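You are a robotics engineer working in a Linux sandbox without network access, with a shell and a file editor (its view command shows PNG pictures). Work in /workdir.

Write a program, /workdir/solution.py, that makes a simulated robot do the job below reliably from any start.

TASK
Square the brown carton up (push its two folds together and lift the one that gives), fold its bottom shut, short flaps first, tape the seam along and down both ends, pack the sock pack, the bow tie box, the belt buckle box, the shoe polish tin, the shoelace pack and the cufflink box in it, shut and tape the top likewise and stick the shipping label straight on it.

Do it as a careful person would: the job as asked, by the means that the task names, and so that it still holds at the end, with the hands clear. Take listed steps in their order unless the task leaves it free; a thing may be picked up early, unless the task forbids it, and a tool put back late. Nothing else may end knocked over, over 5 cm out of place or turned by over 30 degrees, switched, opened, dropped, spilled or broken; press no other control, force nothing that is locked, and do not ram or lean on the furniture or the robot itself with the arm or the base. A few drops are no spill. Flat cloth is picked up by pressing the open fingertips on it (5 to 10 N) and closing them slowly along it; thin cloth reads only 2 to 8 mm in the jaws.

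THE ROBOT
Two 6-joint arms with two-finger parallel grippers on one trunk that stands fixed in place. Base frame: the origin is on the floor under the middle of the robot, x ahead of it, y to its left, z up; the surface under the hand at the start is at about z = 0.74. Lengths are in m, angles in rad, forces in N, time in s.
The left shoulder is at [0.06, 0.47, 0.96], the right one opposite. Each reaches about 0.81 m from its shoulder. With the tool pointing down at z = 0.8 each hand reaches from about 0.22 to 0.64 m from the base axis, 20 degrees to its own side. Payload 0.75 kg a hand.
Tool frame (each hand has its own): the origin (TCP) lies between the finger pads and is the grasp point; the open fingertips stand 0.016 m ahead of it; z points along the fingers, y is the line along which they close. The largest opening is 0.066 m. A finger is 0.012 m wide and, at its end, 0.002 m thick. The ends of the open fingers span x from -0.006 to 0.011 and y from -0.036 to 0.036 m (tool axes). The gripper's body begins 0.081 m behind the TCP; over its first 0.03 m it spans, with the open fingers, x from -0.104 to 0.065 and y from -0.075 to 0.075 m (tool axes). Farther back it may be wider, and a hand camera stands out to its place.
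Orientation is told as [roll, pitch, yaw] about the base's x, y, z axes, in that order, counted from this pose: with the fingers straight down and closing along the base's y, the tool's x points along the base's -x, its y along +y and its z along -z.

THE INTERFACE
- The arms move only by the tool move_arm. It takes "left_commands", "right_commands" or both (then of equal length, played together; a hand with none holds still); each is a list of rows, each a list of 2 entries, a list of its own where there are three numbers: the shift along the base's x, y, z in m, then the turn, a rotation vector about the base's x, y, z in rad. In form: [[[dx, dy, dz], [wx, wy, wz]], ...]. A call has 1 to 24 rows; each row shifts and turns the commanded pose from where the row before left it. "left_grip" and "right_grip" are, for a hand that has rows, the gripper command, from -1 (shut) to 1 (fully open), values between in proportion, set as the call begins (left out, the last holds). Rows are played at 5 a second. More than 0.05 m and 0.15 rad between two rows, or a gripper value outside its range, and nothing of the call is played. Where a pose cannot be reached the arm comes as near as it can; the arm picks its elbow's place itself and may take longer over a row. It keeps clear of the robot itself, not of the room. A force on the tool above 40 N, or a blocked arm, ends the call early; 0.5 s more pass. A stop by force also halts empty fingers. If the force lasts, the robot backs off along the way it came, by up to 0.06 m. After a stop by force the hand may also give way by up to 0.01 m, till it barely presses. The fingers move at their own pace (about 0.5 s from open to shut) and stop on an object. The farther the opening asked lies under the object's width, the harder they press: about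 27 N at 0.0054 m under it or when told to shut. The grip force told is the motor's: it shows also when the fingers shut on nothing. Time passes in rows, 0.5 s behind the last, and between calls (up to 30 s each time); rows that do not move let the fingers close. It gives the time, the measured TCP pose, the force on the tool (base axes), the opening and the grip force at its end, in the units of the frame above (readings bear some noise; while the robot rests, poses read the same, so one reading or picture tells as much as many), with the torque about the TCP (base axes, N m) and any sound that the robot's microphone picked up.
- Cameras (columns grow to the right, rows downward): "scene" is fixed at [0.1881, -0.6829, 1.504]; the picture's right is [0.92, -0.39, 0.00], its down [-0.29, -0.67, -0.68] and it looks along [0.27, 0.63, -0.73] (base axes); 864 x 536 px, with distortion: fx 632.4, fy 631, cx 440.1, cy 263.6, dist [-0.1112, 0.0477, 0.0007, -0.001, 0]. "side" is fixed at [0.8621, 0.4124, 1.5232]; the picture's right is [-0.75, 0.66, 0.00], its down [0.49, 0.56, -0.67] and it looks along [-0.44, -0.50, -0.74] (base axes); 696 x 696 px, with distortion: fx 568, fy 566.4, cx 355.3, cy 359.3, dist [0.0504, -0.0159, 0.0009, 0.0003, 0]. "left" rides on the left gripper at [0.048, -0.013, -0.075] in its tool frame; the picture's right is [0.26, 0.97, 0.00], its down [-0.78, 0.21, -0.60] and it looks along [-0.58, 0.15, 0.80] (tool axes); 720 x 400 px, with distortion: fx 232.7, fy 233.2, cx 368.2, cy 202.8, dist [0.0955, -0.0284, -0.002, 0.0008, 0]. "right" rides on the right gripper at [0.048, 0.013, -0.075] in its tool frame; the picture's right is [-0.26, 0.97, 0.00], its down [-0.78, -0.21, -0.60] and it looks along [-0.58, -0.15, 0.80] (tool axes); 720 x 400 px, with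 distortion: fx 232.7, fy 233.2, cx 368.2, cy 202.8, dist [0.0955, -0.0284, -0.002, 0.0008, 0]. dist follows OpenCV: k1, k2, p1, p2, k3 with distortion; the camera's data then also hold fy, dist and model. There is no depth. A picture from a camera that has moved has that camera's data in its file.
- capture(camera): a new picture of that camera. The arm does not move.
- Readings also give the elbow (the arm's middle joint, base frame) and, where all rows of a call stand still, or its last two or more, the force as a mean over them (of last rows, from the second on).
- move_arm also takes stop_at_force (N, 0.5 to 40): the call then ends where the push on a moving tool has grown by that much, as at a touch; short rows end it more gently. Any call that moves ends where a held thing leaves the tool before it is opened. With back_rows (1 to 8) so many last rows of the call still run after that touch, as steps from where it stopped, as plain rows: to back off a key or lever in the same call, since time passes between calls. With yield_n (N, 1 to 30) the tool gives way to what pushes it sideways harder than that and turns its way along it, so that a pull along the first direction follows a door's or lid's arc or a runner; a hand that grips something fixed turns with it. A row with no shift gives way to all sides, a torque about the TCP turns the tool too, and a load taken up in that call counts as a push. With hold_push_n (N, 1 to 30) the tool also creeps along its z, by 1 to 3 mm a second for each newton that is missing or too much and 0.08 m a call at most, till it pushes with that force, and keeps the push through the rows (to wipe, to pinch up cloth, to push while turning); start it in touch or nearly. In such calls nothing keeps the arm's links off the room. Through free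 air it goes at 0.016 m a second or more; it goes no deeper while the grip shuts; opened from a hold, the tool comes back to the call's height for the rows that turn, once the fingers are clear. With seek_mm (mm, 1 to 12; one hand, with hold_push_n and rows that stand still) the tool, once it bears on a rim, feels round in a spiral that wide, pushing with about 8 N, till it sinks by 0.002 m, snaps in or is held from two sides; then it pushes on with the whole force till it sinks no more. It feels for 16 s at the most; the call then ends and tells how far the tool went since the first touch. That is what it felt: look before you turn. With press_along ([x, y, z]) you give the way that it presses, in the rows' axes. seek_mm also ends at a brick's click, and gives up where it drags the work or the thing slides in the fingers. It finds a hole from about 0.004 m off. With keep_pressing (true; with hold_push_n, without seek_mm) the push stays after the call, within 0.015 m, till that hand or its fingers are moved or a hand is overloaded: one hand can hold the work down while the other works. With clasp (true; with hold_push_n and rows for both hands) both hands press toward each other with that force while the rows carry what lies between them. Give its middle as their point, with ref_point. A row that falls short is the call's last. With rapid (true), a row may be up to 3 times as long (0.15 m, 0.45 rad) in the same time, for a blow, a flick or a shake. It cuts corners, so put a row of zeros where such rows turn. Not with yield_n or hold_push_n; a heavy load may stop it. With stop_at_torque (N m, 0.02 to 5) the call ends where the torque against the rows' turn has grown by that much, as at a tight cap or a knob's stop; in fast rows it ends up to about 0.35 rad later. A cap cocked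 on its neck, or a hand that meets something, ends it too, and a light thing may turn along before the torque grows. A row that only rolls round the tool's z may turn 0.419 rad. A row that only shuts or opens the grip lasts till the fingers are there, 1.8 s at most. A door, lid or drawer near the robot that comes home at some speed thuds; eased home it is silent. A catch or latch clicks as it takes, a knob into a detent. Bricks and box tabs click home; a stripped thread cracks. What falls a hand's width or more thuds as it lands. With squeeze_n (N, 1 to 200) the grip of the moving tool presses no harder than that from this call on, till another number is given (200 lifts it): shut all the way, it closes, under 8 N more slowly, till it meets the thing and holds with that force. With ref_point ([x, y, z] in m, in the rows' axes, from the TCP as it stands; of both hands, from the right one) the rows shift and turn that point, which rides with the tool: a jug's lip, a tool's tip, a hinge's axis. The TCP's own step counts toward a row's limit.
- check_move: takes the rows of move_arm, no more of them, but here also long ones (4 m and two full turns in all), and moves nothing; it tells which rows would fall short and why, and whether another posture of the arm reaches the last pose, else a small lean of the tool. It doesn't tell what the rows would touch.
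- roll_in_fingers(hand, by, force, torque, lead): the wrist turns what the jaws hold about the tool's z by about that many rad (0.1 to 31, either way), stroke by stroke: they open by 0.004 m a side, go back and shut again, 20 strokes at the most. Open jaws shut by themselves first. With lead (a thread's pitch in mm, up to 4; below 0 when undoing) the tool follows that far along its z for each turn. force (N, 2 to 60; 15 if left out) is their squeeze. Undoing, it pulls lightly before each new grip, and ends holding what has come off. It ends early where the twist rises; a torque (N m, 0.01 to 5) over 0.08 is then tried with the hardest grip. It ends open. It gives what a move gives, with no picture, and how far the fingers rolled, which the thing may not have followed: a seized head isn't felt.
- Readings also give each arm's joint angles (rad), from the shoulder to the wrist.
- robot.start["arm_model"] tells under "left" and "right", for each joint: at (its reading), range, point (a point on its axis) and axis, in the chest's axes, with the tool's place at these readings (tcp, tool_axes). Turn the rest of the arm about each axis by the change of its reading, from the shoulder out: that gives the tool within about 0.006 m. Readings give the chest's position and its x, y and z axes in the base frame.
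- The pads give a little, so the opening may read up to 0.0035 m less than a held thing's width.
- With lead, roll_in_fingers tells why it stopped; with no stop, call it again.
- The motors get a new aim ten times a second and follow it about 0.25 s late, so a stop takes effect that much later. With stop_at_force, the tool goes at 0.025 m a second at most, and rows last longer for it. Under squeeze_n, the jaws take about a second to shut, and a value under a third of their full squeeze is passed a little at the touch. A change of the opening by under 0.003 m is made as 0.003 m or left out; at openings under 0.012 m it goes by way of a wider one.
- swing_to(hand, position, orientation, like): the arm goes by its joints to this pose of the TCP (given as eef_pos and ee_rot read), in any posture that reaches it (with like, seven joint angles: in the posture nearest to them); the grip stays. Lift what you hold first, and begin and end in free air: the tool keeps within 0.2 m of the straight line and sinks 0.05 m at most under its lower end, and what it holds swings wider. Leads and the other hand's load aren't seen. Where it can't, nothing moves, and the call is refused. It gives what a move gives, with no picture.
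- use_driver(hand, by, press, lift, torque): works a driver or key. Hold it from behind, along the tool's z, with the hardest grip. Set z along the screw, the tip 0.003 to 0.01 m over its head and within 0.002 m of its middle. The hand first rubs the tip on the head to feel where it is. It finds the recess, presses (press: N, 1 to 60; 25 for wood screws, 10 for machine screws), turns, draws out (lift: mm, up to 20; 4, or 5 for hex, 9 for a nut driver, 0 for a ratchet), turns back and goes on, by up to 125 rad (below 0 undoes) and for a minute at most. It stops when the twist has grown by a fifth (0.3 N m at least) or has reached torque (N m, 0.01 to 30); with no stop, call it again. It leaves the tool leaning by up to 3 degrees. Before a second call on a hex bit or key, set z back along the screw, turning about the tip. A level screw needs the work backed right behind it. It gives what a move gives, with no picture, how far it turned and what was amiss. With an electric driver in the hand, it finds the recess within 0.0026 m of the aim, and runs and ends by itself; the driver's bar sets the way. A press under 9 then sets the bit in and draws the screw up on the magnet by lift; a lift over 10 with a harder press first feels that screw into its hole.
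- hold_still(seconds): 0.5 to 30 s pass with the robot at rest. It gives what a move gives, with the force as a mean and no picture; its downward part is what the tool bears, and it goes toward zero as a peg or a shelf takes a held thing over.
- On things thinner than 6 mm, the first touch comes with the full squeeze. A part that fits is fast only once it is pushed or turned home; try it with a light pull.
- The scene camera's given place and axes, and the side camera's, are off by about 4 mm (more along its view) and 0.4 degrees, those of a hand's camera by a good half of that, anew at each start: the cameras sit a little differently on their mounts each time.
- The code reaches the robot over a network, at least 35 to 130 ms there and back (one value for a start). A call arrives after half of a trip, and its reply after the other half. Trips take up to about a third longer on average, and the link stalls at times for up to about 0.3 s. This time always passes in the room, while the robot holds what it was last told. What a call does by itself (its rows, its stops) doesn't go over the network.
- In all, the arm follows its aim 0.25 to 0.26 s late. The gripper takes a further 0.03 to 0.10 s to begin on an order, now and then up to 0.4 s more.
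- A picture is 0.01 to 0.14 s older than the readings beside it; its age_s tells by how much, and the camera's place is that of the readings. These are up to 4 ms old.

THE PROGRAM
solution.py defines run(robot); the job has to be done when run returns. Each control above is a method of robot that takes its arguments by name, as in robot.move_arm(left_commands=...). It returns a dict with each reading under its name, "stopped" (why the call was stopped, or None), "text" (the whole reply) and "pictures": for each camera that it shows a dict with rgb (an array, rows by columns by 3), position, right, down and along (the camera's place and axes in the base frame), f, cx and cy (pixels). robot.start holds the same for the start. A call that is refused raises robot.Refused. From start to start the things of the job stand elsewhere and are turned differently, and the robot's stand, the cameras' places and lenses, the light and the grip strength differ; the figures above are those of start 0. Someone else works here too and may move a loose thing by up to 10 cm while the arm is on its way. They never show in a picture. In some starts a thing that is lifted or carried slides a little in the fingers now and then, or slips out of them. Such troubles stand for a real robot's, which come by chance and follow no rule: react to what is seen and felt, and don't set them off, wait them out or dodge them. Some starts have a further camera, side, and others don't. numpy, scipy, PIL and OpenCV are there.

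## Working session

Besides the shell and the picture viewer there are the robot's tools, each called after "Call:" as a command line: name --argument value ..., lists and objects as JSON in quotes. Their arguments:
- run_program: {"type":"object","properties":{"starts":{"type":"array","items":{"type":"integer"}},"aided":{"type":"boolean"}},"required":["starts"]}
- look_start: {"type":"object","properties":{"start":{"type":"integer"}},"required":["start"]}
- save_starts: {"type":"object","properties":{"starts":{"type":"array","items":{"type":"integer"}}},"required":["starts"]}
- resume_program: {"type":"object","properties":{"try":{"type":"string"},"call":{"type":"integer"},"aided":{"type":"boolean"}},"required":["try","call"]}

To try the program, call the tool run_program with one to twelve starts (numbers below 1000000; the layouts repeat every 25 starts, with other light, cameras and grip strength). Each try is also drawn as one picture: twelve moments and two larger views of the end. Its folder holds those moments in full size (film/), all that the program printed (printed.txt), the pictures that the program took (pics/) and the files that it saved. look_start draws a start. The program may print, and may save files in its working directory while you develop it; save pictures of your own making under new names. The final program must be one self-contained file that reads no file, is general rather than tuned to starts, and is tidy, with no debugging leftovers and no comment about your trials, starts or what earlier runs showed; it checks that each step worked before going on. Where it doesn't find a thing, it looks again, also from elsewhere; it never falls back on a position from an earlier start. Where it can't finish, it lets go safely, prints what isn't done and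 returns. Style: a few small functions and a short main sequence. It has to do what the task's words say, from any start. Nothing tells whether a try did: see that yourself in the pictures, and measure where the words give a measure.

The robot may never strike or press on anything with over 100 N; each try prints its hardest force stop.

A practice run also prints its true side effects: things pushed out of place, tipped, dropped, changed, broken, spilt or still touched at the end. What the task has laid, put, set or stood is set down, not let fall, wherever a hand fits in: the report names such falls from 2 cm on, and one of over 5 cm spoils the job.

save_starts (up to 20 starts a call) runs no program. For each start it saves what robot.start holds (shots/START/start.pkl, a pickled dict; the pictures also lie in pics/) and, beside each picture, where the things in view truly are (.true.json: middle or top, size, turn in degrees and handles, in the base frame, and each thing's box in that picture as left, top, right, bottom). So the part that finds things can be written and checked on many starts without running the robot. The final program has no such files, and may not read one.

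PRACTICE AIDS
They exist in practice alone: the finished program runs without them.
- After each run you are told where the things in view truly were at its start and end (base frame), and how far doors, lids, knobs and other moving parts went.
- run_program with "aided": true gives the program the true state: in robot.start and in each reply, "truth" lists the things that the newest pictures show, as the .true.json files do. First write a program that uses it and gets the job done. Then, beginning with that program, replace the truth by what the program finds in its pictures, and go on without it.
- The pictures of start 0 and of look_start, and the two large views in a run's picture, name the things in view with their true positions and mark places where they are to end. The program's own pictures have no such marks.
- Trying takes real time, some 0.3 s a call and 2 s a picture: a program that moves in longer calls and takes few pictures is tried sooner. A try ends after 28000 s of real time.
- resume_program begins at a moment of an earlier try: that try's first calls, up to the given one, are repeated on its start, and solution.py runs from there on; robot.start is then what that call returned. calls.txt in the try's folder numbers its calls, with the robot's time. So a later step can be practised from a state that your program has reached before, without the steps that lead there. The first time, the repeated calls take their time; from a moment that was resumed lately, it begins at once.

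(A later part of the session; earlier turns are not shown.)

Call:
run_program --starts '[115,119,104,1023,1007,1022,1024,1002,1003,1006,1012,1013]' --aided true

```text
start 115: the program ran to its end; ended at 2131 s after 1063 calls; force stops 0; side effects: none; picture: runs/095_start115/film.png
truly, at the start (base frame, m): brown carton middle [0.368, -0.096, 0.742], turned -77.0 degrees; sock pack middle [0.302, 0.104, 0.759], turned 171.0 degrees; brown carton inside top [0.323, -0.106, 0.828], turned -77.0 degrees; bow tie box middle [0.39, 0.122, 0.753], turned -88.0 degrees; belt buckle box middle [0.391, 0.226, 0.752], turned -105.0 degrees; shoe polish tin middle [0.479, 0.17, 0.751], turned -17.0 degrees; shoelace pack middle [0.545, 0.075, 0.75], turned 17.0 degrees; cufflink box middle [0.299, 0.234, 0.755], turned 126.0 degrees; shipping label middle [0.587, 0.196, 0.815], turned -99.0 degrees; small sail middle [0.355, 0.331, 0.779], turned -90.0 degrees; brown carton left bottom flap middle [0.271, -0.082, 0.749], turned to 0.0 degrees (shut 90.0, open 0.0); brown carton front bottom flap middle [0.274, -0.117, 0.742], turned to 0.0 degrees (shut 90.0, open 0.0); brown carton left wall middle [0.361, -0.062, 0.749], turned to 2.0 degrees (shut 90.0, open 0.0); small sail middle [0.355, 0.386, 0.779], turned -90.0 degrees; topmast middle [0.49, 0.305, 0.783], turned -70.0 degrees; brown carton back bottom flap middle [0.312, -0.283, 0.752], turned to 0.0 degrees (shut 90.0, open 0.0)
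truly, at the end (base frame, m): brown carton middle [0.432, -0.006, 0.795], turned -33.0 degrees; sock pack middle [0.401, -0.052, 0.772], turned 146.0 degrees; brown carton inside top [0.385, -0.078, 0.748], turned -33.0 degrees; bow tie box middle [0.361, -0.107, 0.76], turned 146.0 degrees; belt buckle box middle [0.404, -0.05, 0.809], turned -32.0 degrees; shoe polish tin middle [0.404, -0.051, 0.832], turned -109.0 degrees; shoelace pack middle [0.368, -0.109, 0.783], turned -27.0 degrees; cufflink box middle [0.369, -0.11, 0.808], turned 57.0 degrees; shipping label middle [0.412, -0.046, 0.85], turned -123.0 degrees; model cannon middle [0.306, 0.582, 0.751], turned -115.0 degrees; ship hull middle [0.5, 0.695, 0.791], turned -90.0 degrees; small sail middle [0.355, 0.441, 0.779], turned -90.0 degrees
truly, parts that move: brown carton left bottom flap turns from 90 (shut) to 0 (open) degrees: 0 at the start, 0 to 164.8 on the way, 89.7 at the end; brown carton front bottom flap turns from 90 (shut) to 0 (open) degrees: 0 at the start, -39 to 90.8 on the way, 90 at the end; brown carton left wall turns from 90 (shut) to 0 (open) degrees: 2 at the start, 2 to 135 on the way, 90.3 at the end; brown carton back bottom flap turns from 90 (shut) to 0 (open) degrees: 0 at the start, -42.9 to 90.7 on the way, 90 at the end; brown carton left top flap turns from 90 (shut) to 0 (open) degrees: 0 at the start, 0 to 157.4 on the way, 93.6 at the end; brown carton back wall turns from 90 (shut) to 0 (open) degrees: 178 at the start, 45 to 178 on the way, 89.7 at the end; brown carton back top flap turns from 90 (shut) to 0 (open) degrees: 0 at the start, -37.9 to 90.6 on the way, 90 at the end; brown carton front top flap turns from 90 (shut) to 0 (open) degrees: 0 at the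 start, -42.2 to 90.6 on the way, 90.5 at the end
done 12

start 119: the program ran to its end; ended at 2483 s after 1300 calls; force stops 0; side effects: none; picture: runs/095_start119/film.png
truly, at the start (base frame, m): sock pack middle [0.355, 0.02, 0.759], turned -87.0 degrees; brown carton inside top [0.49, -0.214, 0.828], turned -93.0 degrees; bow tie box middle [0.44, 0.02, 0.753], turned -92.0 degrees; belt buckle box middle [0.44, 0.127, 0.752], turned -87.0 degrees; shoe polish tin middle [0.544, 0.137, 0.751], turned -33.0 degrees; shoelace pack middle [0.518, 0.02, 0.75], turned -86.0 degrees; cufflink box middle [0.313, 0.129, 0.755], turned 163.0 degrees; shipping label middle [0.64, 0.075, 0.815], turned -90.0 degrees; brown carton front bottom flap middle [0.441, -0.211, 0.742], turned to 0.0 degrees (shut 90.0, open 0.0); brown carton back bottom flap middle [0.432, -0.381, 0.752], turned to 0.0 degrees (shut 90.0, open 0.0); brown carton left bottom flap middle [0.447, -0.176, 0.749], turned to 0.0 degrees (shut 90.0, open 0.0); small sail middle [0.405, 0.231, 0.779], turned -90.0 degrees; brown carton back wall middle [0.528, -0.386, 0.752], turned to 178.0 degrees (shut 90.0, open 0.0); brown carton left wall middle [0.539, -0.181, 0.749], turned to 2.0 degrees (shut 90.0, open 0.0); small sail middle [0.405, 0.286, 0.779], turned -90.0 degrees; brown carton right wall middle [0.526, -0.421, 0.745], turned to 2.0 degrees (shut 90.0, open 0.0)
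truly, at the end (base frame, m): brown carton middle [0.423, -0.001, 0.795], turned -32.0 degrees; sock pack middle [0.399, -0.043, 0.766], turned -31.0 degrees; brown carton inside top [0.377, -0.075, 0.748], turned -32.0 degrees; bow tie box middle [0.356, -0.103, 0.76], turned -33.0 degrees; shoe polish tin middle [0.397, -0.042, 0.82], turned -96.0 degrees; cufflink box middle [0.36, -0.101, 0.808], turned -118.0 degrees; shipping label middle [0.401, -0.04, 0.85], turned -123.0 degrees; ship cabin middle [0.37, 0.765, 0.759], turned -82.0 degrees; large sail middle [0.405, 0.881, 0.784], turned -90.0 degrees; lifeboat middle [0.355, 0.615, 0.748], turned -100.0 degrees; sail stand middle [0.405, 0.935, 0.775], turned -90.0 degrees
truly, parts that move: brown carton front bottom flap turns from 90 (shut) to 0 (open) degrees: 0 at the start, -40.7 to 90.6 on the way, 90 at the end; brown carton back bottom flap turns from 90 (shut) to 0 (open) degrees: 0 at the start, -42.6 to 90.6 on the way, 90 at the end; brown carton left bottom flap turns from 90 (shut) to 0 (open) degrees: 0 at the start, 0 to 159.3 on the way, 89.7 at the end; brown carton back wall turns from 90 (shut) to 0 (open) degrees: 178 at the start, 45 to 178 on the way, 89.7 at the end; brown carton left wall turns from 90 (shut) to 0 (open) degrees: 2 at the start, 2 to 135 on the way, 90.3 at the end; brown carton right wall turns from 90 (shut) to 0 (open) degrees: 2 at the start, 2 to 135 on the way, 90.3 at the end; brown carton front top flap turns from 90 (shut) to 0 (open) degrees: 0 at the start, -40.8 to 90.6 on the way, 90.6 at the end; brown carton back top flap turns from 90 (shut) to 0 (open) degrees: 0 at the start, -38.9 to 90.7 on the way, 90.1 at the end
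done 12

start 104: the program ran to its end; ended at 2100 s after 1125 calls; force stops 0; side effects: none; picture: runs/095_start104/film.png
truly, at the start (base frame, m): sock pack middle [0.299, -0.048, 0.759], turned -53.0 degrees; brown carton inside top [0.452, -0.153, 0.828], turned -108.0 degrees; bow tie box middle [0.384, 0.064, 0.753], turned -101.0 degrees; belt buckle box middle [0.379, 0.183, 0.752], turned 97.0 degrees; shoe polish tin middle [0.48, 0.191, 0.751], turned -98.0 degrees; shoelace pack middle [0.517, 0.055, 0.75], turned -98.0 degrees; cufflink box middle [0.286, 0.1, 0.755], turned -173.0 degrees; shipping label middle [0.635, 0.119, 0.815], turned -75.0 degrees; small sail middle [0.355, 0.281, 0.779], turned -90.0 degrees; small sail middle [0.355, 0.336, 0.779], turned -90.0 degrees; topmast middle [0.49, 0.255, 0.783], turned -70.0 degrees; sail stand middle [0.355, 0.335, 0.77], turned -90.0 degrees; small sail middle [0.355, 0.391, 0.779], turned -90.0 degrees; topmast middle [0.49, 0.315, 0.783], turned -80.0 degrees; brown carton front bottom flap middle [0.405, -0.138, 0.742], turned to 0.0 degrees (shut 90.0, open 0.0); brown carton back bottom flap middle [0.353, -0.3, 0.752], turned to 0.0 degrees (shut 90.0, open 0.0)
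truly, at the end (base frame, m): brown carton middle [0.431, -0.012, 0.795], turned -33.0 degrees; sock pack middle [0.404, -0.057, 0.766], turned -28.0 degrees; belt buckle box middle [0.403, -0.054, 0.797], turned -43.0 degrees; shoe polish tin middle [0.401, -0.054, 0.82], turned 139.0 degrees; shoelace pack middle [0.366, -0.114, 0.783], turned -33.0 degrees; cufflink box middle [0.368, -0.112, 0.808], turned 137.0 degrees; shipping label middle [0.407, -0.05, 0.85], turned -122.0 degrees; ship cabin middle [0.32, 0.815, 0.759], turned -82.0 degrees; lifeboat middle [0.305, 0.665, 0.748], turned -100.0 degrees; large sail middle [0.355, 0.931, 0.784], turned -90.0 degrees; model cannon middle [0.306, 0.532, 0.751], turned -115.0 degrees; sail stand middle [0.355, 0.985, 0.775], turned -90.0 degrees; ship hull middle [0.5, 0.645, 0.791], turned -90.0 degrees
truly, parts that move: brown carton front bottom flap turns from 90 (shut) to 0 (open) degrees: 0 at the start, -37.6 to 90.7 on the way, 90 at the end; brown carton back bottom flap turns from 90 (shut) to 0 (open) degrees: 0 at the start, -43.2 to 90.6 on the way, 90 at the end; brown carton left bottom flap turns from 90 (shut) to 0 (open) degrees: 0 at the start, 0 to 160.8 on the way, 89.7 at the end; brown carton right bottom flap turns from 90 (shut) to 0 (open) degrees: -0 at the start, -0 to 159.9 on the way, 89.8 at the end; brown carton back wall turns from 90 (shut) to 0 (open) degrees: 178 at the start, 45 to 178 on the way, 90.4 at the end; brown carton right wall turns from 90 (shut) to 0 (open) degrees: 2 at the start, 2 to 135 on the way, 89.6 at the end; brown carton back top flap turns from 90 (shut) to 0 (open) degrees: 0 at the start, -38 to 90.6 on the way, 90.1 at the end; brown carton right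 top flap turns from 90 (shut) to 0 (open) degrees: -0 at the start, -0 to 160.9 on the way, 95 at the end
done 12

start 1023: the program ran to its end; ended at 2049 s after 1095 calls; force stops 0; side effects: none; picture: runs/095_start1023/film.png
truly, at the start (base frame, m): brown carton middle [0.48, -0.085, 0.742], turned -90.0 degrees; sock pack middle [0.342, 0.091, 0.759], turned 6.0 degrees; brown carton inside top [0.433, -0.085, 0.828], turned -90.0 degrees; bow tie box middle [0.44, 0.12, 0.753], turned -92.0 degrees; belt buckle box middle [0.44, 0.227, 0.752], turned -87.0 degrees; shoe polish tin middle [0.53, 0.202, 0.751], turned 49.0 degrees; shoelace pack middle [0.527, 0.082, 0.75], turned 97.0 degrees; cufflink box middle [0.366, 0.241, 0.755], turned 98.0 degrees; shipping label middle [0.64, 0.175, 0.815], turned -90.0 degrees; brown carton front bottom flap middle [0.384, -0.085, 0.742], turned to 0.0 degrees (shut 90.0, open 0.0); brown carton left bottom flap middle [0.388, -0.05, 0.749], turned to 0.0 degrees (shut 90.0, open 0.0); brown carton back bottom flap middle [0.384, -0.255, 0.752], turned to 0.0 degrees (shut 90.0, open 0.0); small sail middle [0.405, 0.331, 0.779], turned -90.0 degrees; brown carton left wall middle [0.48, -0.05, 0.749], turned to 2.0 degrees (shut 90.0, open 0.0); brown carton right bottom flap middle [0.388, -0.29, 0.745], turned to -0.0 degrees (shut 90.0, open 0.0); brown carton back wall middle [0.48, -0.255, 0.752], turned to 178.0 degrees (shut 90.0, open 0.0)
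truly, at the end (base frame, m): brown carton middle [0.433, 0.002, 0.795], turned -33.0 degrees; sock pack middle [0.402, -0.039, 0.766], turned 147.0 degrees; brown carton inside top [0.386, -0.071, 0.748], turned -33.0 degrees; bow tie box middle [0.365, -0.099, 0.76], turned -33.0 degrees; belt buckle box middle [0.402, -0.04, 0.797], turned 138.0 degrees; shoe polish tin middle [0.403, -0.038, 0.82], turned -24.0 degrees; shoelace pack middle [0.363, -0.097, 0.783], turned 147.0 degrees; cufflink box middle [0.37, -0.098, 0.808], turned -33.0 degrees; shipping label middle [0.409, -0.037, 0.85], turned -123.0 degrees; lifeboat middle [0.355, 0.715, 0.748], turned -100.0 degrees; ship cabin middle [0.37, 0.865, 0.759], turned -82.0 degrees; model cannon middle [0.356, 0.582, 0.751], turned -115.0 degrees; large sail middle [0.405, 0.981, 0.784], turned -90.0 degrees
truly, parts that move: brown carton front bottom flap turns from 90 (shut) to 0 (open) degrees: 0 at the start, -38.2 to 90.6 on the way, 90 at the end; brown carton left bottom flap turns from 90 (shut) to 0 (open) degrees: 0 at the start, 0 to 158.3 on the way, 89.7 at the end; brown carton back bottom flap turns from 90 (shut) to 0 (open) degrees: 0 at the start, -43.6 to 90.7 on the way, 90 at the end; brown carton left wall turns from 90 (shut) to 0 (open) degrees: 2 at the start, 2 to 135 on the way, 89.5 at the end; brown carton right bottom flap turns from 90 (shut) to 0 (open) degrees: -0 at the start, -0 to 163.7 on the way, 89.7 at the end; brown carton back wall turns from 90 (shut) to 0 (open) degrees: 178 at the start, 45 to 178 on the way, 90.5 at the end; brown carton right wall turns from 90 (shut) to 0 (open) degrees: 2 at the start, 2 to 135 on the way, 89.5 at the end; brown carton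 back top flap turns from 90 (shut) to 0 (open) degrees: 0 at the start, -38.9 to 90.7 on the way, 90.2 at the end
done 12

start 1007: the program ran to its end; ended at 2293 s after 1170 calls; force stops 0; side effects: none; picture: runs/095_start1007/film.png
truly, at the start (base frame, m): brown carton middle [0.43, -0.135, 0.742], turned -90.0 degrees; sock pack middle [0.305, 0.07, 0.759], turned -87.0 degrees; brown carton inside top [0.383, -0.135, 0.828], turned -90.0 degrees; bow tie box middle [0.39, 0.07, 0.753], turned -92.0 degrees; belt buckle box middle [0.39, 0.177, 0.752], turned -87.0 degrees; shoe polish tin middle [0.493, 0.037, 0.751], turned -67.0 degrees; shoelace pack middle [0.596, -0.021, 0.75], turned -93.0 degrees; cufflink box middle [0.31, 0.2, 0.755], turned 180.0 degrees; shipping label middle [0.59, 0.125, 0.815], turned -90.0 degrees; brown carton front bottom flap middle [0.334, -0.135, 0.742], turned to 0.0 degrees (shut 90.0, open 0.0); brown carton back bottom flap middle [0.334, -0.305, 0.752], turned to 0.0 degrees (shut 90.0, open 0.0); brown carton left bottom flap middle [0.338, -0.1, 0.749], turned to 0.0 degrees (shut 90.0, open 0.0); brown carton back wall middle [0.43, -0.305, 0.752], turned to 178.0 degrees (shut 90.0, open 0.0); brown carton left wall middle [0.43, -0.1, 0.749], turned to 2.0 degrees (shut 90.0, open 0.0); brown carton right bottom flap middle [0.338, -0.34, 0.745], turned to -0.0 degrees (shut 90.0, open 0.0); small sail middle [0.355, 0.282, 0.779], turned -90.0 degrees
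truly, at the end (base frame, m): brown carton middle [0.427, -0.008, 0.795], turned -34.0 degrees; sock pack middle [0.399, -0.049, 0.766], turned 146.0 degrees; brown carton inside top [0.378, -0.08, 0.748], turned -34.0 degrees; bow tie box middle [0.357, -0.106, 0.76], turned -36.0 degrees; belt buckle box middle [0.4, -0.05, 0.797], turned 138.0 degrees; shoe polish tin middle [0.398, -0.049, 0.82], turned -79.0 degrees; shoelace pack middle [0.356, -0.106, 0.783], turned -34.0 degrees; cufflink box middle [0.358, -0.107, 0.808], turned 56.0 degrees; shipping label middle [0.402, -0.044, 0.85], turned -124.0 degrees; ship cabin middle [0.32, 0.815, 0.759], turned -82.0 degrees; lifeboat middle [0.305, 0.665, 0.748], turned -100.0 degrees; large sail middle [0.355, 0.932, 0.784], turned -90.0 degrees; model cannon middle [0.306, 0.532, 0.751], turned -115.0 degrees; sail stand middle [0.355, 0.985, 0.775], turned -90.0 degrees; ship hull middle [0.5, 0.646, 0.791], turned -90.0 degrees
truly, parts that move: brown carton front bottom flap turns from 90 (shut) to 0 (open) degrees: 0 at the start, -37.6 to 90.6 on the way, 90 at the end; brown carton back bottom flap turns from 90 (shut) to 0 (open) degrees: 0 at the start, -41.8 to 90.6 on the way, 90 at the end; brown carton left bottom flap turns from 90 (shut) to 0 (open) degrees: 0 at the start, 0 to 161.5 on the way, 89.7 at the end; brown carton back wall turns from 90 (shut) to 0 (open) degrees: 178 at the start, 45 to 178 on the way, 89.8 at the end; brown carton left wall turns from 90 (shut) to 0 (open) degrees: 2 at the start, 2 to 135 on the way, 90.2 at the end; brown carton right bottom flap turns from 90 (shut) to 0 (open) degrees: -0 at the start, -0 to 161.9 on the way, 89.9 at the end; brown carton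 right wall turns from 90 (shut) to 0 (open) degrees: 2 at the start, 2 to 135 on the way, 90.2 at the end; brown carton back top flap turns from 90 (shut) to 0 (open) degrees: 0 at the start, -38.2 to 90.7 on the way, 90.2 at the end
done 12

start 1022: the program ran to its end; ended at 2036 s after 1070 calls; force stops 0; side effects: none; picture: runs/095_start1022/film.png
truly, at the start (base frame, m): brown carton middle [0.48, -0.085, 0.742], turned -90.0 degrees; sock pack middle [0.355, 0.12, 0.759], turned -87.0 degrees; brown carton inside top [0.433, -0.085, 0.828], turned -90.0 degrees; bow tie box middle [0.44, 0.12, 0.753], turned -92.0 degrees; belt buckle box middle [0.44, 0.227, 0.752], turned -87.0 degrees; shoe polish tin middle [0.523, 0.225, 0.751], turned -90.0 degrees; shoelace pack middle [0.542, 0.14, 0.75], turned -146.0 degrees; cufflink box middle [0.335, 0.243, 0.755], turned -34.0 degrees; shipping label middle [0.64, 0.175, 0.815], turned -90.0 degrees; small sail middle [0.405, 0.332, 0.779], turned -90.0 degrees; small sail middle [0.405, 0.387, 0.779], turned -90.0 degrees; sail stand middle [0.405, 0.385, 0.77], turned -90.0 degrees; small sail middle [0.405, 0.442, 0.779], turned -90.0 degrees; topmast middle [0.54, 0.305, 0.783], turned -70.0 degrees; brown carton left bottom flap middle [0.388, -0.05, 0.749], turned to 0.0 degrees (shut 90.0, open 0.0); brown carton front bottom flap middle [0.384, -0.085, 0.742], turned to 0.0 degrees (shut 90.0, open 0.0)
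truly, at the end (base frame, m): brown carton middle [0.423, -0.006, 0.795], turned -33.0 degrees; sock pack middle [0.388, -0.046, 0.765], turned 147.0 degrees; brown carton inside top [0.376, -0.079, 0.748], turned -33.0 degrees; bow tie box middle [0.357, -0.109, 0.76], turned -33.0 degrees; belt buckle box middle [0.399, -0.05, 0.795], turned 148.0 degrees; shoe polish tin middle [0.398, -0.05, 0.818], turned -150.0 degrees; shoelace pack middle [0.357, -0.109, 0.783], turned 147.0 degrees; cufflink box middle [0.357, -0.107, 0.808], turned -123.0 degrees; shipping label middle [0.399, -0.043, 0.85], turned -123.0 degrees; lifeboat middle [0.355, 0.715, 0.748], turned -100.0 degrees; ship cabin middle [0.37, 0.865, 0.759], turned -82.0 degrees; model cannon middle [0.356, 0.582, 0.751], turned -115.0 degrees; large sail middle [0.405, 0.982, 0.784], turned -90.0 degrees
truly, parts that move: brown carton left bottom flap turns from 90 (shut) to 0 (open) degrees: 0 at the start, 0 to 154.4 on the way, 89.7 at the end; brown carton front bottom flap turns from 90 (shut) to 0 (open) degrees: 0 at the start, -38.2 to 90.5 on the way, 90 at the end; brown carton left wall turns from 90 (shut) to 0 (open) degrees: 2 at the start, 2 to 135 on the way, 89.7 at the end; brown carton back bottom flap turns from 90 (shut) to 0 (open) degrees: 0 at the start, -42 to 90.5 on the way, 90 at the end; brown carton right bottom flap turns from 90 (shut) to 0 (open) degrees: -0 at the start, -0 to 163.8 on the way, 89.8 at the end; brown carton back wall turns from 90 (shut) to 0 (open) degrees: 178 at the start, 45 to 178 on the way, 90.3 at the end; brown carton right wall turns from 90 (shut) to 0 (open) degrees: 2 at the start, 2 to 135 on the way, 89.7 at the end; brown carton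 back top flap turns from 90 (shut) to 0 (open) degrees: 0 at the start, -38.5 to 90.7 on the way, 90.1 at the end
done 12

start 1024: the program ran to its end; ended at 2076 s after 1082 calls; force stops 0; side effects: none; picture: runs/095_start1024/film.png
truly, at the start (base frame, m): brown carton middle [0.43, -0.035, 0.742], turned -90.0 degrees; sock pack middle [0.289, 0.184, 0.759], turned 62.0 degrees; brown carton inside top [0.383, -0.035, 0.828], turned -90.0 degrees; bow tie box middle [0.507, 0.162, 0.753], turned 92.0 degrees; belt buckle box middle [0.39, 0.277, 0.752], turned -87.0 degrees; shoe polish tin middle [0.467, 0.264, 0.751], turned 97.0 degrees; shoelace pack middle [0.601, 0.116, 0.75], turned -1.0 degrees; cufflink box middle [0.305, 0.275, 0.755], turned -95.0 degrees; shipping label middle [0.59, 0.225, 0.815], turned -90.0 degrees; brown carton left bottom flap middle [0.338, 0.0, 0.749], turned to 0.0 degrees (shut 90.0, open 0.0); brown carton front bottom flap middle [0.334, -0.035, 0.742], turned to 0.0 degrees (shut 90.0, open 0.0); small sail middle [0.355, 0.381, 0.779], turned -90.0 degrees; brown carton left wall middle [0.43, 0.0, 0.749], turned to 2.0 degrees (shut 90.0, open 0.0); topmast middle [0.49, 0.355, 0.783], turned -70.0 degrees; small sail middle [0.355, 0.436, 0.779], turned -90.0 degrees; brown carton back bottom flap middle [0.334, -0.205, 0.752], turned to 0.0 degrees (shut 90.0, open 0.0)
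truly, at the end (base frame, m): brown carton middle [0.427, -0.003, 0.795], turned -34.0 degrees; sock pack middle [0.396, -0.043, 0.766], turned 145.0 degrees; bow tie box middle [0.356, -0.104, 0.76], turned 136.0 degrees; belt buckle box middle [0.401, -0.046, 0.797], turned 145.0 degrees; shoe polish tin middle [0.398, -0.046, 0.82], turned 2.0 degrees; shoelace pack middle [0.36, -0.106, 0.783], turned -36.0 degrees; cufflink box middle [0.358, -0.103, 0.808], turned 146.0 degrees; shipping label middle [0.403, -0.044, 0.85], turned -125.0 degrees; lifeboat middle [0.305, 0.765, 0.748], turned -100.0 degrees; model cannon middle [0.306, 0.632, 0.751], turned -115.0 degrees; ship cabin middle [0.32, 0.915, 0.759], turned -82.0 degrees; large sail middle [0.355, 1.031, 0.784], turned -90.0 degrees; small sail middle [0.355, 0.491, 0.779], turned -90.0 degrees; ship hull middle [0.5, 0.745, 0.791], turned -90.0 degrees
truly, parts that move: brown carton left bottom flap turns from 90 (shut) to 0 (open) degrees: 0 at the start, 0 to 158.5 on the way, 89.7 at the end; brown carton front bottom flap turns from 90 (shut) to 0 (open) degrees: 0 at the start, -38.7 to 90.7 on the way, 90 at the end; brown carton left wall turns from 90 (shut) to 0 (open) degrees: 2 at the start, 2 to 135 on the way, 89.8 at the end; brown carton back bottom flap turns from 90 (shut) to 0 (open) degrees: 0 at the start, -42.2 to 90.7 on the way, 90 at the end; brown carton back wall turns from 90 (shut) to 0 (open) degrees: 178 at the start, 45 to 178 on the way, 90.2 at the end; brown carton right bottom flap turns from 90 (shut) to 0 (open) degrees: -0 at the start, -0 to 163 on the way, 89.9 at the end; brown carton left top flap turns from 90 (shut) to 0 (open) degrees: 0 at the start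, 0 to 160.6 on the way, 96.6 at the end; brown carton right wall turns from 90 (shut) to 0 (open) degrees: 2 at the start, 2 to 93.7 on the way, 89.8 at the end
done 12

start 1002: the program ran to its end; ended at 2569 s after 1345 calls; force stops 0; side effects: none; picture: runs/095_start1002/film.png
truly, at the start (base frame, m): brown carton middle [0.355, -0.232, 0.742], turned -87.0 degrees; sock pack middle [0.302, -0.048, 0.759], turned -93.0 degrees; brown carton inside top [0.308, -0.234, 0.828], turned -87.0 degrees; bow tie box middle [0.393, -0.05, 0.753], turned 162.0 degrees; belt buckle box middle [0.618, -0.181, 0.752], turned -121.0 degrees; shoe polish tin middle [0.403, 0.05, 0.751], turned -110.0 degrees; shoelace pack middle [0.497, 0.006, 0.75], turned 146.0 degrees; cufflink box middle [0.287, 0.057, 0.755], turned -97.0 degrees; shipping label middle [0.593, 0.047, 0.815], turned -97.0 degrees; ship hull middle [0.5, 0.545, 0.791], turned -90.0 degrees; lifeboat middle [0.305, 0.565, 0.748], turned -100.0 degrees; ship cabin middle [0.32, 0.715, 0.759], turned -82.0 degrees; large sail middle [0.355, 0.831, 0.784], turned -90.0 degrees; model cannon middle [0.306, 0.432, 0.751], turned -115.0 degrees; brown carton back wall middle [0.365, -0.401, 0.752], turned to 178.0 degrees (shut 90.0, open 0.0); brown carton back top flap middle [0.461, -0.396, 0.752], turned to 0.0 degrees (shut 90.0, open 0.0)
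truly, at the end (base frame, m): brown carton middle [0.438, 0.002, 0.795], turned -34.0 degrees; sock pack middle [0.411, -0.039, 0.766], turned -34.0 degrees; brown carton inside top [0.39, -0.07, 0.748], turned -34.0 degrees; bow tie box middle [0.372, -0.096, 0.76], turned 146.0 degrees; belt buckle box middle [0.414, -0.039, 0.797], turned -41.0 degrees; shoe polish tin middle [0.411, -0.039, 0.82], turned -116.0 degrees; shoelace pack middle [0.37, -0.094, 0.783], turned 148.0 degrees; cufflink box middle [0.373, -0.095, 0.808], turned -123.0 degrees; shipping label middle [0.414, -0.035, 0.85], turned -125.0 degrees; large sail middle [0.355, 0.831, 0.784], turned -90.0 degrees; ship cabin middle [0.32, 0.715, 0.759], turned -82.0 degrees; sail stand middle [0.355, 0.885, 0.775], turned -90.0 degrees; lifeboat middle [0.305, 0.565, 0.748], turned -100.0 degrees
truly, parts that move: brown carton back wall turns from 90 (shut) to 0 (open) degrees: 178 at the start, 45 to 178 on the way, 90.3 at the end; brown carton back top flap turns from 90 (shut) to 0 (open) degrees: 0 at the start, -38.9 to 90.9 on the way, 90.3 at the end; brown carton left wall turns from 90 (shut) to 0 (open) degrees: 2 at the start, 2 to 92.9 on the way, 89.7 at the end; brown carton front top flap turns from 90 (shut) to 0 (open) degrees: 0 at the start, -42.2 to 90.8 on the way, 90.7 at the end; brown carton right wall turns from 90 (shut) to 0 (open) degrees: 2 at the start, 2 to 135 on the way, 89.7 at the end; brown carton left top flap turns from 90 (shut) to 0 (open) degrees: 0 at the start, 0 to 160.4 on the way, 97.9 at the end; brown carton back bottom flap turns from 90 (shut) to 0 (open) degrees: 0 at the start, -42.3 to 90.6 on the way, 90 at the end; brown carton right top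 flap turns from 90 (shut) to 0 (open) degrees: -0 at the start, -0 to 162.7 on the way, 96.9 at the end
done 12

start 1003: the program ran to its end; ended at 2354 s after 1171 calls; force stops 0; side effects: none; picture: runs/095_start1003/film.png
truly, at the start (base frame, m): brown carton middle [0.468, -0.167, 0.742], turned -75.0 degrees; sock pack middle [0.296, 0.029, 0.759], turned -93.0 degrees; brown carton inside top [0.422, -0.179, 0.828], turned -75.0 degrees; bow tie box middle [0.373, 0.067, 0.753], turned -99.0 degrees; belt buckle box middle [0.377, 0.177, 0.752], turned -94.0 degrees; shoe polish tin middle [0.49, 0.178, 0.751], turned -99.0 degrees; shoelace pack middle [0.503, 0.055, 0.75], turned -41.0 degrees; cufflink box middle [0.297, 0.187, 0.755], turned -91.0 degrees; shipping label middle [0.628, 0.096, 0.815], turned -80.0 degrees; small sail middle [0.355, 0.281, 0.779], turned -90.0 degrees; small sail middle [0.355, 0.336, 0.779], turned -90.0 degrees; topmast middle [0.49, 0.255, 0.783], turned -70.0 degrees; brown carton left bottom flap middle [0.369, -0.157, 0.749], turned to 0.0 degrees (shut 90.0, open 0.0); brown carton front bottom flap middle [0.375, -0.192, 0.742], turned to 0.0 degrees (shut 90.0, open 0.0); sail stand middle [0.355, 0.335, 0.77], turned -90.0 degrees; brown carton left wall middle [0.458, -0.133, 0.749], turned to 2.0 degrees (shut 90.0, open 0.0)
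truly, at the end (base frame, m): brown carton middle [0.433, 0.006, 0.795], turned -34.0 degrees; sock pack middle [0.403, -0.035, 0.766], turned -32.0 degrees; brown carton inside top [0.385, -0.067, 0.748], turned -34.0 degrees; bow tie box middle [0.364, -0.094, 0.76], turned -33.0 degrees; belt buckle box middle [0.409, -0.039, 0.797], turned -44.0 degrees; shoe polish tin middle [0.403, -0.035, 0.82], turned 164.0 degrees; shoelace pack middle [0.368, -0.099, 0.783], turned -33.0 degrees; cufflink box middle [0.369, -0.095, 0.808], turned 150.0 degrees; shipping label middle [0.409, -0.032, 0.85], turned -123.0 degrees; ship cabin middle [0.32, 0.815, 0.759], turned -82.0 degrees; lifeboat middle [0.305, 0.665, 0.748], turned -100.0 degrees; large sail middle [0.355, 0.931, 0.784], turned -90.0 degrees; model cannon middle [0.306, 0.532, 0.751], turned -115.0 degrees; sail stand middle [0.355, 0.985, 0.775], turned -90.0 degrees; ship hull middle [0.5, 0.645, 0.791], turned -90.0 degrees
truly, parts that move: brown carton left bottom flap turns from 90 (shut) to 0 (open) degrees: 0 at the start, 0 to 161.3 on the way, 89.7 at the end; brown carton front bottom flap turns from 90 (shut) to 0 (open) degrees: 0 at the start, -39.6 to 90.6 on the way, 90 at the end; brown carton left wall turns from 90 (shut) to 0 (open) degrees: 2 at the start, 2 to 135 on the way, 89.7 at the end; brown carton back bottom flap turns from 90 (shut) to 0 (open) degrees: 0 at the start, -41.9 to 90.6 on the way, 90 at the end; brown carton back wall turns from 90 (shut) to 0 (open) degrees: 178 at the start, 45 to 178 on the way, 90.3 at the end; brown carton right bottom flap turns from 90 (shut) to 0 (open) degrees: -0 at the start, -0 to 159.5 on the way, 89.7 at the end; brown carton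 right wall turns from 90 (shut) to 0 (open) degrees: 2 at the start, 2 to 135 on the way, 89.7 at the end; brown carton back top flap turns from 90 (shut) to 0 (open) degrees: 0 at the start, -38.8 to 90.6 on the way, 90.1 at the end
done 12

start 1006: the program ran to its end; ended at 2189 s after 1110 calls; force stops 0; side effects: none; picture: runs/095_start1006/film.png
truly, at the start (base frame, m): brown carton middle [0.386, -0.121, 0.742], turned -79.0 degrees; sock pack middle [0.336, 0.082, 0.759], turned 123.0 degrees; brown carton inside top [0.34, -0.13, 0.828], turned -79.0 degrees; bow tie box middle [0.462, 0.098, 0.753], turned -94.0 degrees; belt buckle box middle [0.444, 0.243, 0.752], turned -89.0 degrees; shoe polish tin middle [0.564, 0.219, 0.751], turned -71.0 degrees; shoelace pack middle [0.567, 0.129, 0.75], turned 35.0 degrees; cufflink box middle [0.336, 0.225, 0.755], turned -75.0 degrees; shipping label middle [0.681, 0.146, 0.815], turned -80.0 degrees; brown carton left bottom flap middle [0.288, -0.104, 0.749], turned to 0.0 degrees (shut 90.0, open 0.0); brown carton front bottom flap middle [0.291, -0.14, 0.742], turned to 0.0 degrees (shut 90.0, open 0.0); brown carton left wall middle [0.379, -0.087, 0.749], turned to 2.0 degrees (shut 90.0, open 0.0); brown carton back bottom flap middle [0.324, -0.306, 0.752], turned to 0.0 degrees (shut 90.0, open 0.0); brown carton back wall middle [0.418, -0.288, 0.752], turned to 178.0 degrees (shut 90.0, open 0.0); brown carton left top flap middle [0.47, -0.069, 0.749], turned to 0.0 degrees (shut 90.0, open 0.0); brown carton front top flap middle [0.48, -0.103, 0.742], turned to 0.0 degrees (shut 90.0, open 0.0)
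truly, at the end (base frame, m): brown carton middle [0.425, -0.001, 0.795], turned -31.0 degrees; sock pack middle [0.395, -0.041, 0.766], turned 149.0 degrees; brown carton inside top [0.381, -0.075, 0.748], turned -31.0 degrees; bow tie box middle [0.362, -0.101, 0.76], turned -31.0 degrees; belt buckle box middle [0.395, -0.04, 0.797], turned 149.0 degrees; shoe polish tin middle [0.393, -0.04, 0.82], turned -138.0 degrees; shoelace pack middle [0.363, -0.104, 0.783], turned -27.0 degrees; cufflink box middle [0.359, -0.101, 0.808], turned -121.0 degrees; shipping label middle [0.402, -0.039, 0.85], turned -121.0 degrees
truly, parts that move: brown carton left bottom flap turns from 90 (shut) to 0 (open) degrees: 0 at the start, 0 to 163.4 on the way, 89.7 at the end; brown carton front bottom flap turns from 90 (shut) to 0 (open) degrees: 0 at the start, -39 to 90.7 on the way, 90 at the end; brown carton left wall turns from 90 (shut) to 0 (open) degrees: 2 at the start, 2 to 135 on the way, 90.9 at the end; brown carton back bottom flap turns from 90 (shut) to 0 (open) degrees: 0 at the start, -42.5 to 90.7 on the way, 90 at the end; brown carton back wall turns from 90 (shut) to 0 (open) degrees: 178 at the start, 45 to 178 on the way, 89.1 at the end; brown carton left top flap turns from 90 (shut) to 0 (open) degrees: 0 at the start, 0 to 163.7 on the way, 96.8 at the end; brown carton front top flap turns from 90 (shut) to 0 (open) degrees: 0 at the start, -42.6 to 90.6 on the way, 90.5 at the end; brown carton right wall turns from 90 (shut) to 0 (open) degrees: 2 at the start, 2 to 135 on the way, 90.9 at the end
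done 12

start 1012: the program ran to its end; ended at 2126 s after 1101 calls; force stops 0; side effects: none; picture: runs/095_start1012/film.png
truly, at the start (base frame, m): brown carton middle [0.343, -0.169, 0.742], turned -70.0 degrees; sock pack middle [0.326, 0.051, 0.759], turned -101.0 degrees; brown carton inside top [0.299, -0.185, 0.828], turned -70.0 degrees; bow tie box middle [0.431, 0.07, 0.753], turned -81.0 degrees; belt buckle box middle [0.387, 0.165, 0.752], turned -81.0 degrees; shoe polish tin middle [0.519, 0.019, 0.751], turned 130.0 degrees; shoelace pack middle [0.274, 0.237, 0.75], turned 91.0 degrees; cufflink box middle [0.299, 0.144, 0.755], turned 173.0 degrees; shipping label middle [0.609, 0.134, 0.815], turned -91.0 degrees; brown carton left wall middle [0.331, -0.136, 0.749], turned to 2.0 degrees (shut 90.0, open 0.0); brown carton left top flap middle [0.418, -0.105, 0.749], turned to 0.0 degrees (shut 90.0, open 0.0); brown carton front top flap middle [0.434, -0.136, 0.742], turned to 0.0 degrees (shut 90.0, open 0.0); brown carton left bottom flap middle [0.244, -0.168, 0.749], turned to 0.0 degrees (shut 90.0, open 0.0); brown carton back wall middle [0.401, -0.329, 0.752], turned to 178.0 degrees (shut 90.0, open 0.0); brown carton front bottom flap middle [0.253, -0.202, 0.742], turned to 0.0 degrees (shut 90.0, open 0.0); brown carton back top flap middle [0.492, -0.296, 0.752], turned to 0.0 degrees (shut 90.0, open 0.0)
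truly, at the end (base frame, m): brown carton middle [0.426, -0.004, 0.795], turned -32.0 degrees; sock pack middle [0.396, -0.048, 0.766], turned -32.0 degrees; brown carton inside top [0.38, -0.077, 0.748], turned -32.0 degrees; bow tie box middle [0.361, -0.104, 0.76], turned -33.0 degrees; belt buckle box middle [0.4, -0.047, 0.797], turned -21.0 degrees; shoe polish tin middle [0.393, -0.044, 0.82], turned 158.0 degrees; shoelace pack middle [0.359, -0.106, 0.783], turned -25.0 degrees; cufflink box middle [0.363, -0.108, 0.808], turned 148.0 degrees; shipping label middle [0.403, -0.038, 0.85], turned -122.0 degrees; ship cabin middle [0.32, 0.815, 0.759], turned -82.0 degrees; lifeboat middle [0.305, 0.665, 0.748], turned -100.0 degrees; large sail middle [0.355, 0.931, 0.784], turned -90.0 degrees; model cannon middle [0.306, 0.532, 0.751], turned -115.0 degrees; sail stand middle [0.355, 0.985, 0.775], turned -90.0 degrees
truly, parts that move: brown carton left wall turns from 90 (shut) to 0 (open) degrees: 2 at the start, 2 to 135 on the way, 91.3 at the end; brown carton left top flap turns from 90 (shut) to 0 (open) degrees: 0 at the start, 0 to 154.8 on the way, 92.7 at the end; brown carton front top flap turns from 90 (shut) to 0 (open) degrees: 0 at the start, -41.6 to 90.5 on the way, 90.5 at the end; brown carton left bottom flap turns from 90 (shut) to 0 (open) degrees: 0 at the start, -0.9 to 158.6 on the way, 89.7 at the end; brown carton back wall turns from 90 (shut) to 0 (open) degrees: 178 at the start, 45 to 178 on the way, 88.7 at the end; brown carton front bottom flap turns from 90 (shut) to 0 (open) degrees: 0 at the start, -39.1 to 90.6 on the way, 90 at the end; brown carton back top flap turns from 90 (shut) to 0 (open) degrees: 0 at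 the start, -38.9 to 90.4 on the way, 89.9 at the end; brown carton right wall turns from 90 (shut) to 0 (open) degrees: 2 at the start, 2 to 135 on the way, 91.3 at the end
done 12

start 1013: the program ran to its end; ended at 2255 s after 1162 calls; force stops 0; side effects: none; picture: runs/095_start1013/film.png
truly, at the start (base frame, m): brown carton middle [0.428, -0.172, 0.742], turned -110.0 degrees; sock pack middle [0.282, 0.067, 0.759], turned -23.0 degrees; brown carton inside top [0.384, -0.156, 0.828], turned -110.0 degrees; bow tie box middle [0.387, 0.084, 0.753], turned -91.0 degrees; belt buckle box middle [0.398, 0.194, 0.752], turned 168.0 degrees; shoe polish tin middle [0.498, 0.154, 0.751], turned -150.0 degrees; shoelace pack middle [0.515, 0.02, 0.75], turned 21.0 degrees; cufflink box middle [0.315, 0.19, 0.755], turned -69.0 degrees; shipping label middle [0.618, 0.166, 0.815], turned -108.0 degrees; small sail middle [0.355, 0.281, 0.779], turned -90.0 degrees; topmast middle [0.49, 0.255, 0.783], turned -70.0 degrees; small sail middle [0.355, 0.336, 0.779], turned -90.0 degrees; topmast middle [0.49, 0.315, 0.783], turned -80.0 degrees; sail stand middle [0.355, 0.335, 0.77], turned -90.0 degrees; small sail middle [0.355, 0.391, 0.779], turned -90.0 degrees; topmast middle [0.49, 0.375, 0.783], turned -90.0 degrees
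truly, at the end (base frame, m): brown carton middle [0.441, -0.007, 0.795], turned -35.0 degrees; brown carton inside top [0.392, -0.079, 0.748], turned -35.0 degrees; bow tie box middle [0.373, -0.108, 0.76], turned -26.0 degrees; belt buckle box middle [0.413, -0.052, 0.797], turned -35.0 degrees; shoe polish tin middle [0.414, -0.054, 0.82], turned 115.0 degrees; shoelace pack middle [0.377, -0.112, 0.783], turned -35.0 degrees; shipping label middle [0.42, -0.047, 0.85], turned -125.0 degrees; ship cabin middle [0.32, 0.815, 0.759], turned -82.0 degrees; lifeboat middle [0.305, 0.665, 0.748], turned -100.0 degrees; large sail middle [0.355, 0.931, 0.784], turned -90.0 degrees; model cannon middle [0.306, 0.532, 0.751], turned -115.0 degrees; sail stand middle [0.355, 0.985, 0.775], turned -90.0 degrees; ship hull middle [0.499, 0.645, 0.791], turned -91.0 degrees
truly, parts that move: brown carton front bottom flap turns from 90 (shut) to 0 (open) degrees: 0 at the start, -38.3 to 90.5 on the way, 90 at the end; brown carton left bottom flap turns from 90 (shut) to 0 (open) degrees: 0 at the start, 0 to 156.8 on the way, 89.7 at the end; brown carton back bottom flap turns from 90 (shut) to 0 (open) degrees: 0 at the start, -42.3 to 90.6 on the way, 90 at the end; brown carton left wall turns from 90 (shut) to 0 (open) degrees: 2 at the start, 2 to 135 on the way, 89.2 at the end; brown carton back wall turns from 90 (shut) to 0 (open) degrees: 178 at the start, 45 to 178 on the way, 90.8 at the end; brown carton right wall turns from 90 (shut) to 0 (open) degrees: 2 at the start, 2 to 135 on the way, 89.2 at the end; brown carton back top flap turns from 90 (shut) to 0 (open) degrees: 0 at the start, -39.2 to 90.7 on the way, 90 at the end; brown carton right top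 flap turns from 90 (shut) to 0 (open) degrees: -0 at the start, -0 to 162.5 on the way, 96.1 at the end
done 12
```

```bash
cd /workdir; ./sm 095; wc -l /tmp/d5.txt; grep -v '\] ok' /tmp/d5.txt
```

```text
== runs/095_start1002 G=33.1
 [0@0] [1@74] PU PU PU PU PU SL FR PU gives!266 [2@327] [3@361] [4@400] [5@486] seat0.11 snap g0 [6@607] [7@649] [8@681] [9@719] [10@882] 
  T1065 'the flaps would not fold shut' shut_flaps
  [11@1113] seat0.22 snap snap snap g0 [12@1236] skew0.28
== runs/095_start1003 G=32.9
 [0@0] [1@74] PU PU PU [2@234] [3@296] [4@336] [5@422] seat-0.0 snap g3 g0 [6@548] [7@590] [8@621] [9@657] SL FR [10@857] [11@941] seat0.02 snap snap snap g3 g0 [12@1066] skew1.50
== runs/095_start1006 G=31.9
 [0@0] [1@74] PU PU SL SL SL [2@223] [3@253] [4@292] [5@378] seat0.06 snap g3 g0 [6@507] [7@550] [8@581] [9@620] [10@793] [11@876] seat0.06 snap snap snap snap g3 g0 [12@1003] skew0.08
== runs/095_start1007 G=29.4
 [0@0] [1@74] slip89 PU PU PU SL FR PA PU [2@292] [3@325] [4@362] [5@448] seat0.07 snap g3 g0 [6@573] [7@617] [8@648] [9@686] slip777 [10@853] [11@937] seat0.09 snap snap snap g3 g0 [12@1059] ref skew0.17
== runs/095_start1012 G=28.5
 [0@0] [1@74] PU PU [2@168] [3@226] [4@265] [5@351] seat0.16 snap slip443 g3 g0 [6@494] [7@536] [8@566] [9@606] SL FR [10@777] [11@861] seat0.07 snap snap snap g3 g0 [12@987] ref skew0.33
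== runs/095_start1013 G=33.3
 [0@0] [1@75] PU PU PU SL SL gives!210 [2@272] [3@304] [4@344] [5@430] seat0.05 snap g2 g0 [6@555] [7@598] [8@630] [9@667] [10@838] [11@922] seat0.00 snap snap snap snap g4 g0 [12@1048] ref skew0.09
== runs/095_start1022 G=33.4
 [0@0] [1@75] PU PU PU [2@191] [3@221] [4@260] [5@346] seat0.03 snap g3 g0 [6@472] [7@515] [8@545] [9@584] [10@748] [11@832] seat0.21 snap snap snap snap g2 g0 [12@960] ref skew0.90
== runs/095_start1023 G=30.0
 [0@0] [1@73] PU PU PU [2@195] [3@229] [4@267] [5@353] seat0.03 snap g3 g0 [6@477] [7@521] [8@552] [9@590] [10@771] [11@856] seat0.24 snap snap snap g3 g0 [12@984] ref skew0.47
== runs/095_start1024 G=33.2
 [0@0] [1@74] PU ref PU [2@187] [3@218] [4@256] [5@342] seat0.23 snap g5 g2 g0 [6@481] [7@525] [8@554] [9@591] [10@753] [11@837] seat0.23 snap snap snap body932 g4 g1 g0 [12@974] ref skew0.15
== runs/095_start104 G=24.3
 [0@0] [1@74] PU PU PU SL SL [2@226] [3@256] [4@294] [5@380] seat0.29 snap g3 g0 [6@513] [7@555] [8@589] [9@626] [10@797] [11@882] seat0.29 snap snap snap g3 g0 [12@1010] ref skew1.14
== runs/095_start115 G=23.8
 [0@0] [1@75] PU PU [2@187] [3@218] [4@257] [5@343] seat0.27 snap g3 g0 [6@470] [7@512] [8@540] [9@579] [10@745] [11@828] seat0.29 snap snap snap g3 g0 [12@953] ref skew0.24
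== runs/095_start119 G=33.1
 [0@0] [1@76] PU PU PU SL SL gives!209 [2@270] [3@301] [4@341] [5@575] seat0.23 snap g0 [6@697] [7@740] [8@768] [9@804] [10@988] [11@1072] seat0.30 snap snap snap body1163 g0 [12@1195] skew0.06
271 /tmp/d5.txt
```

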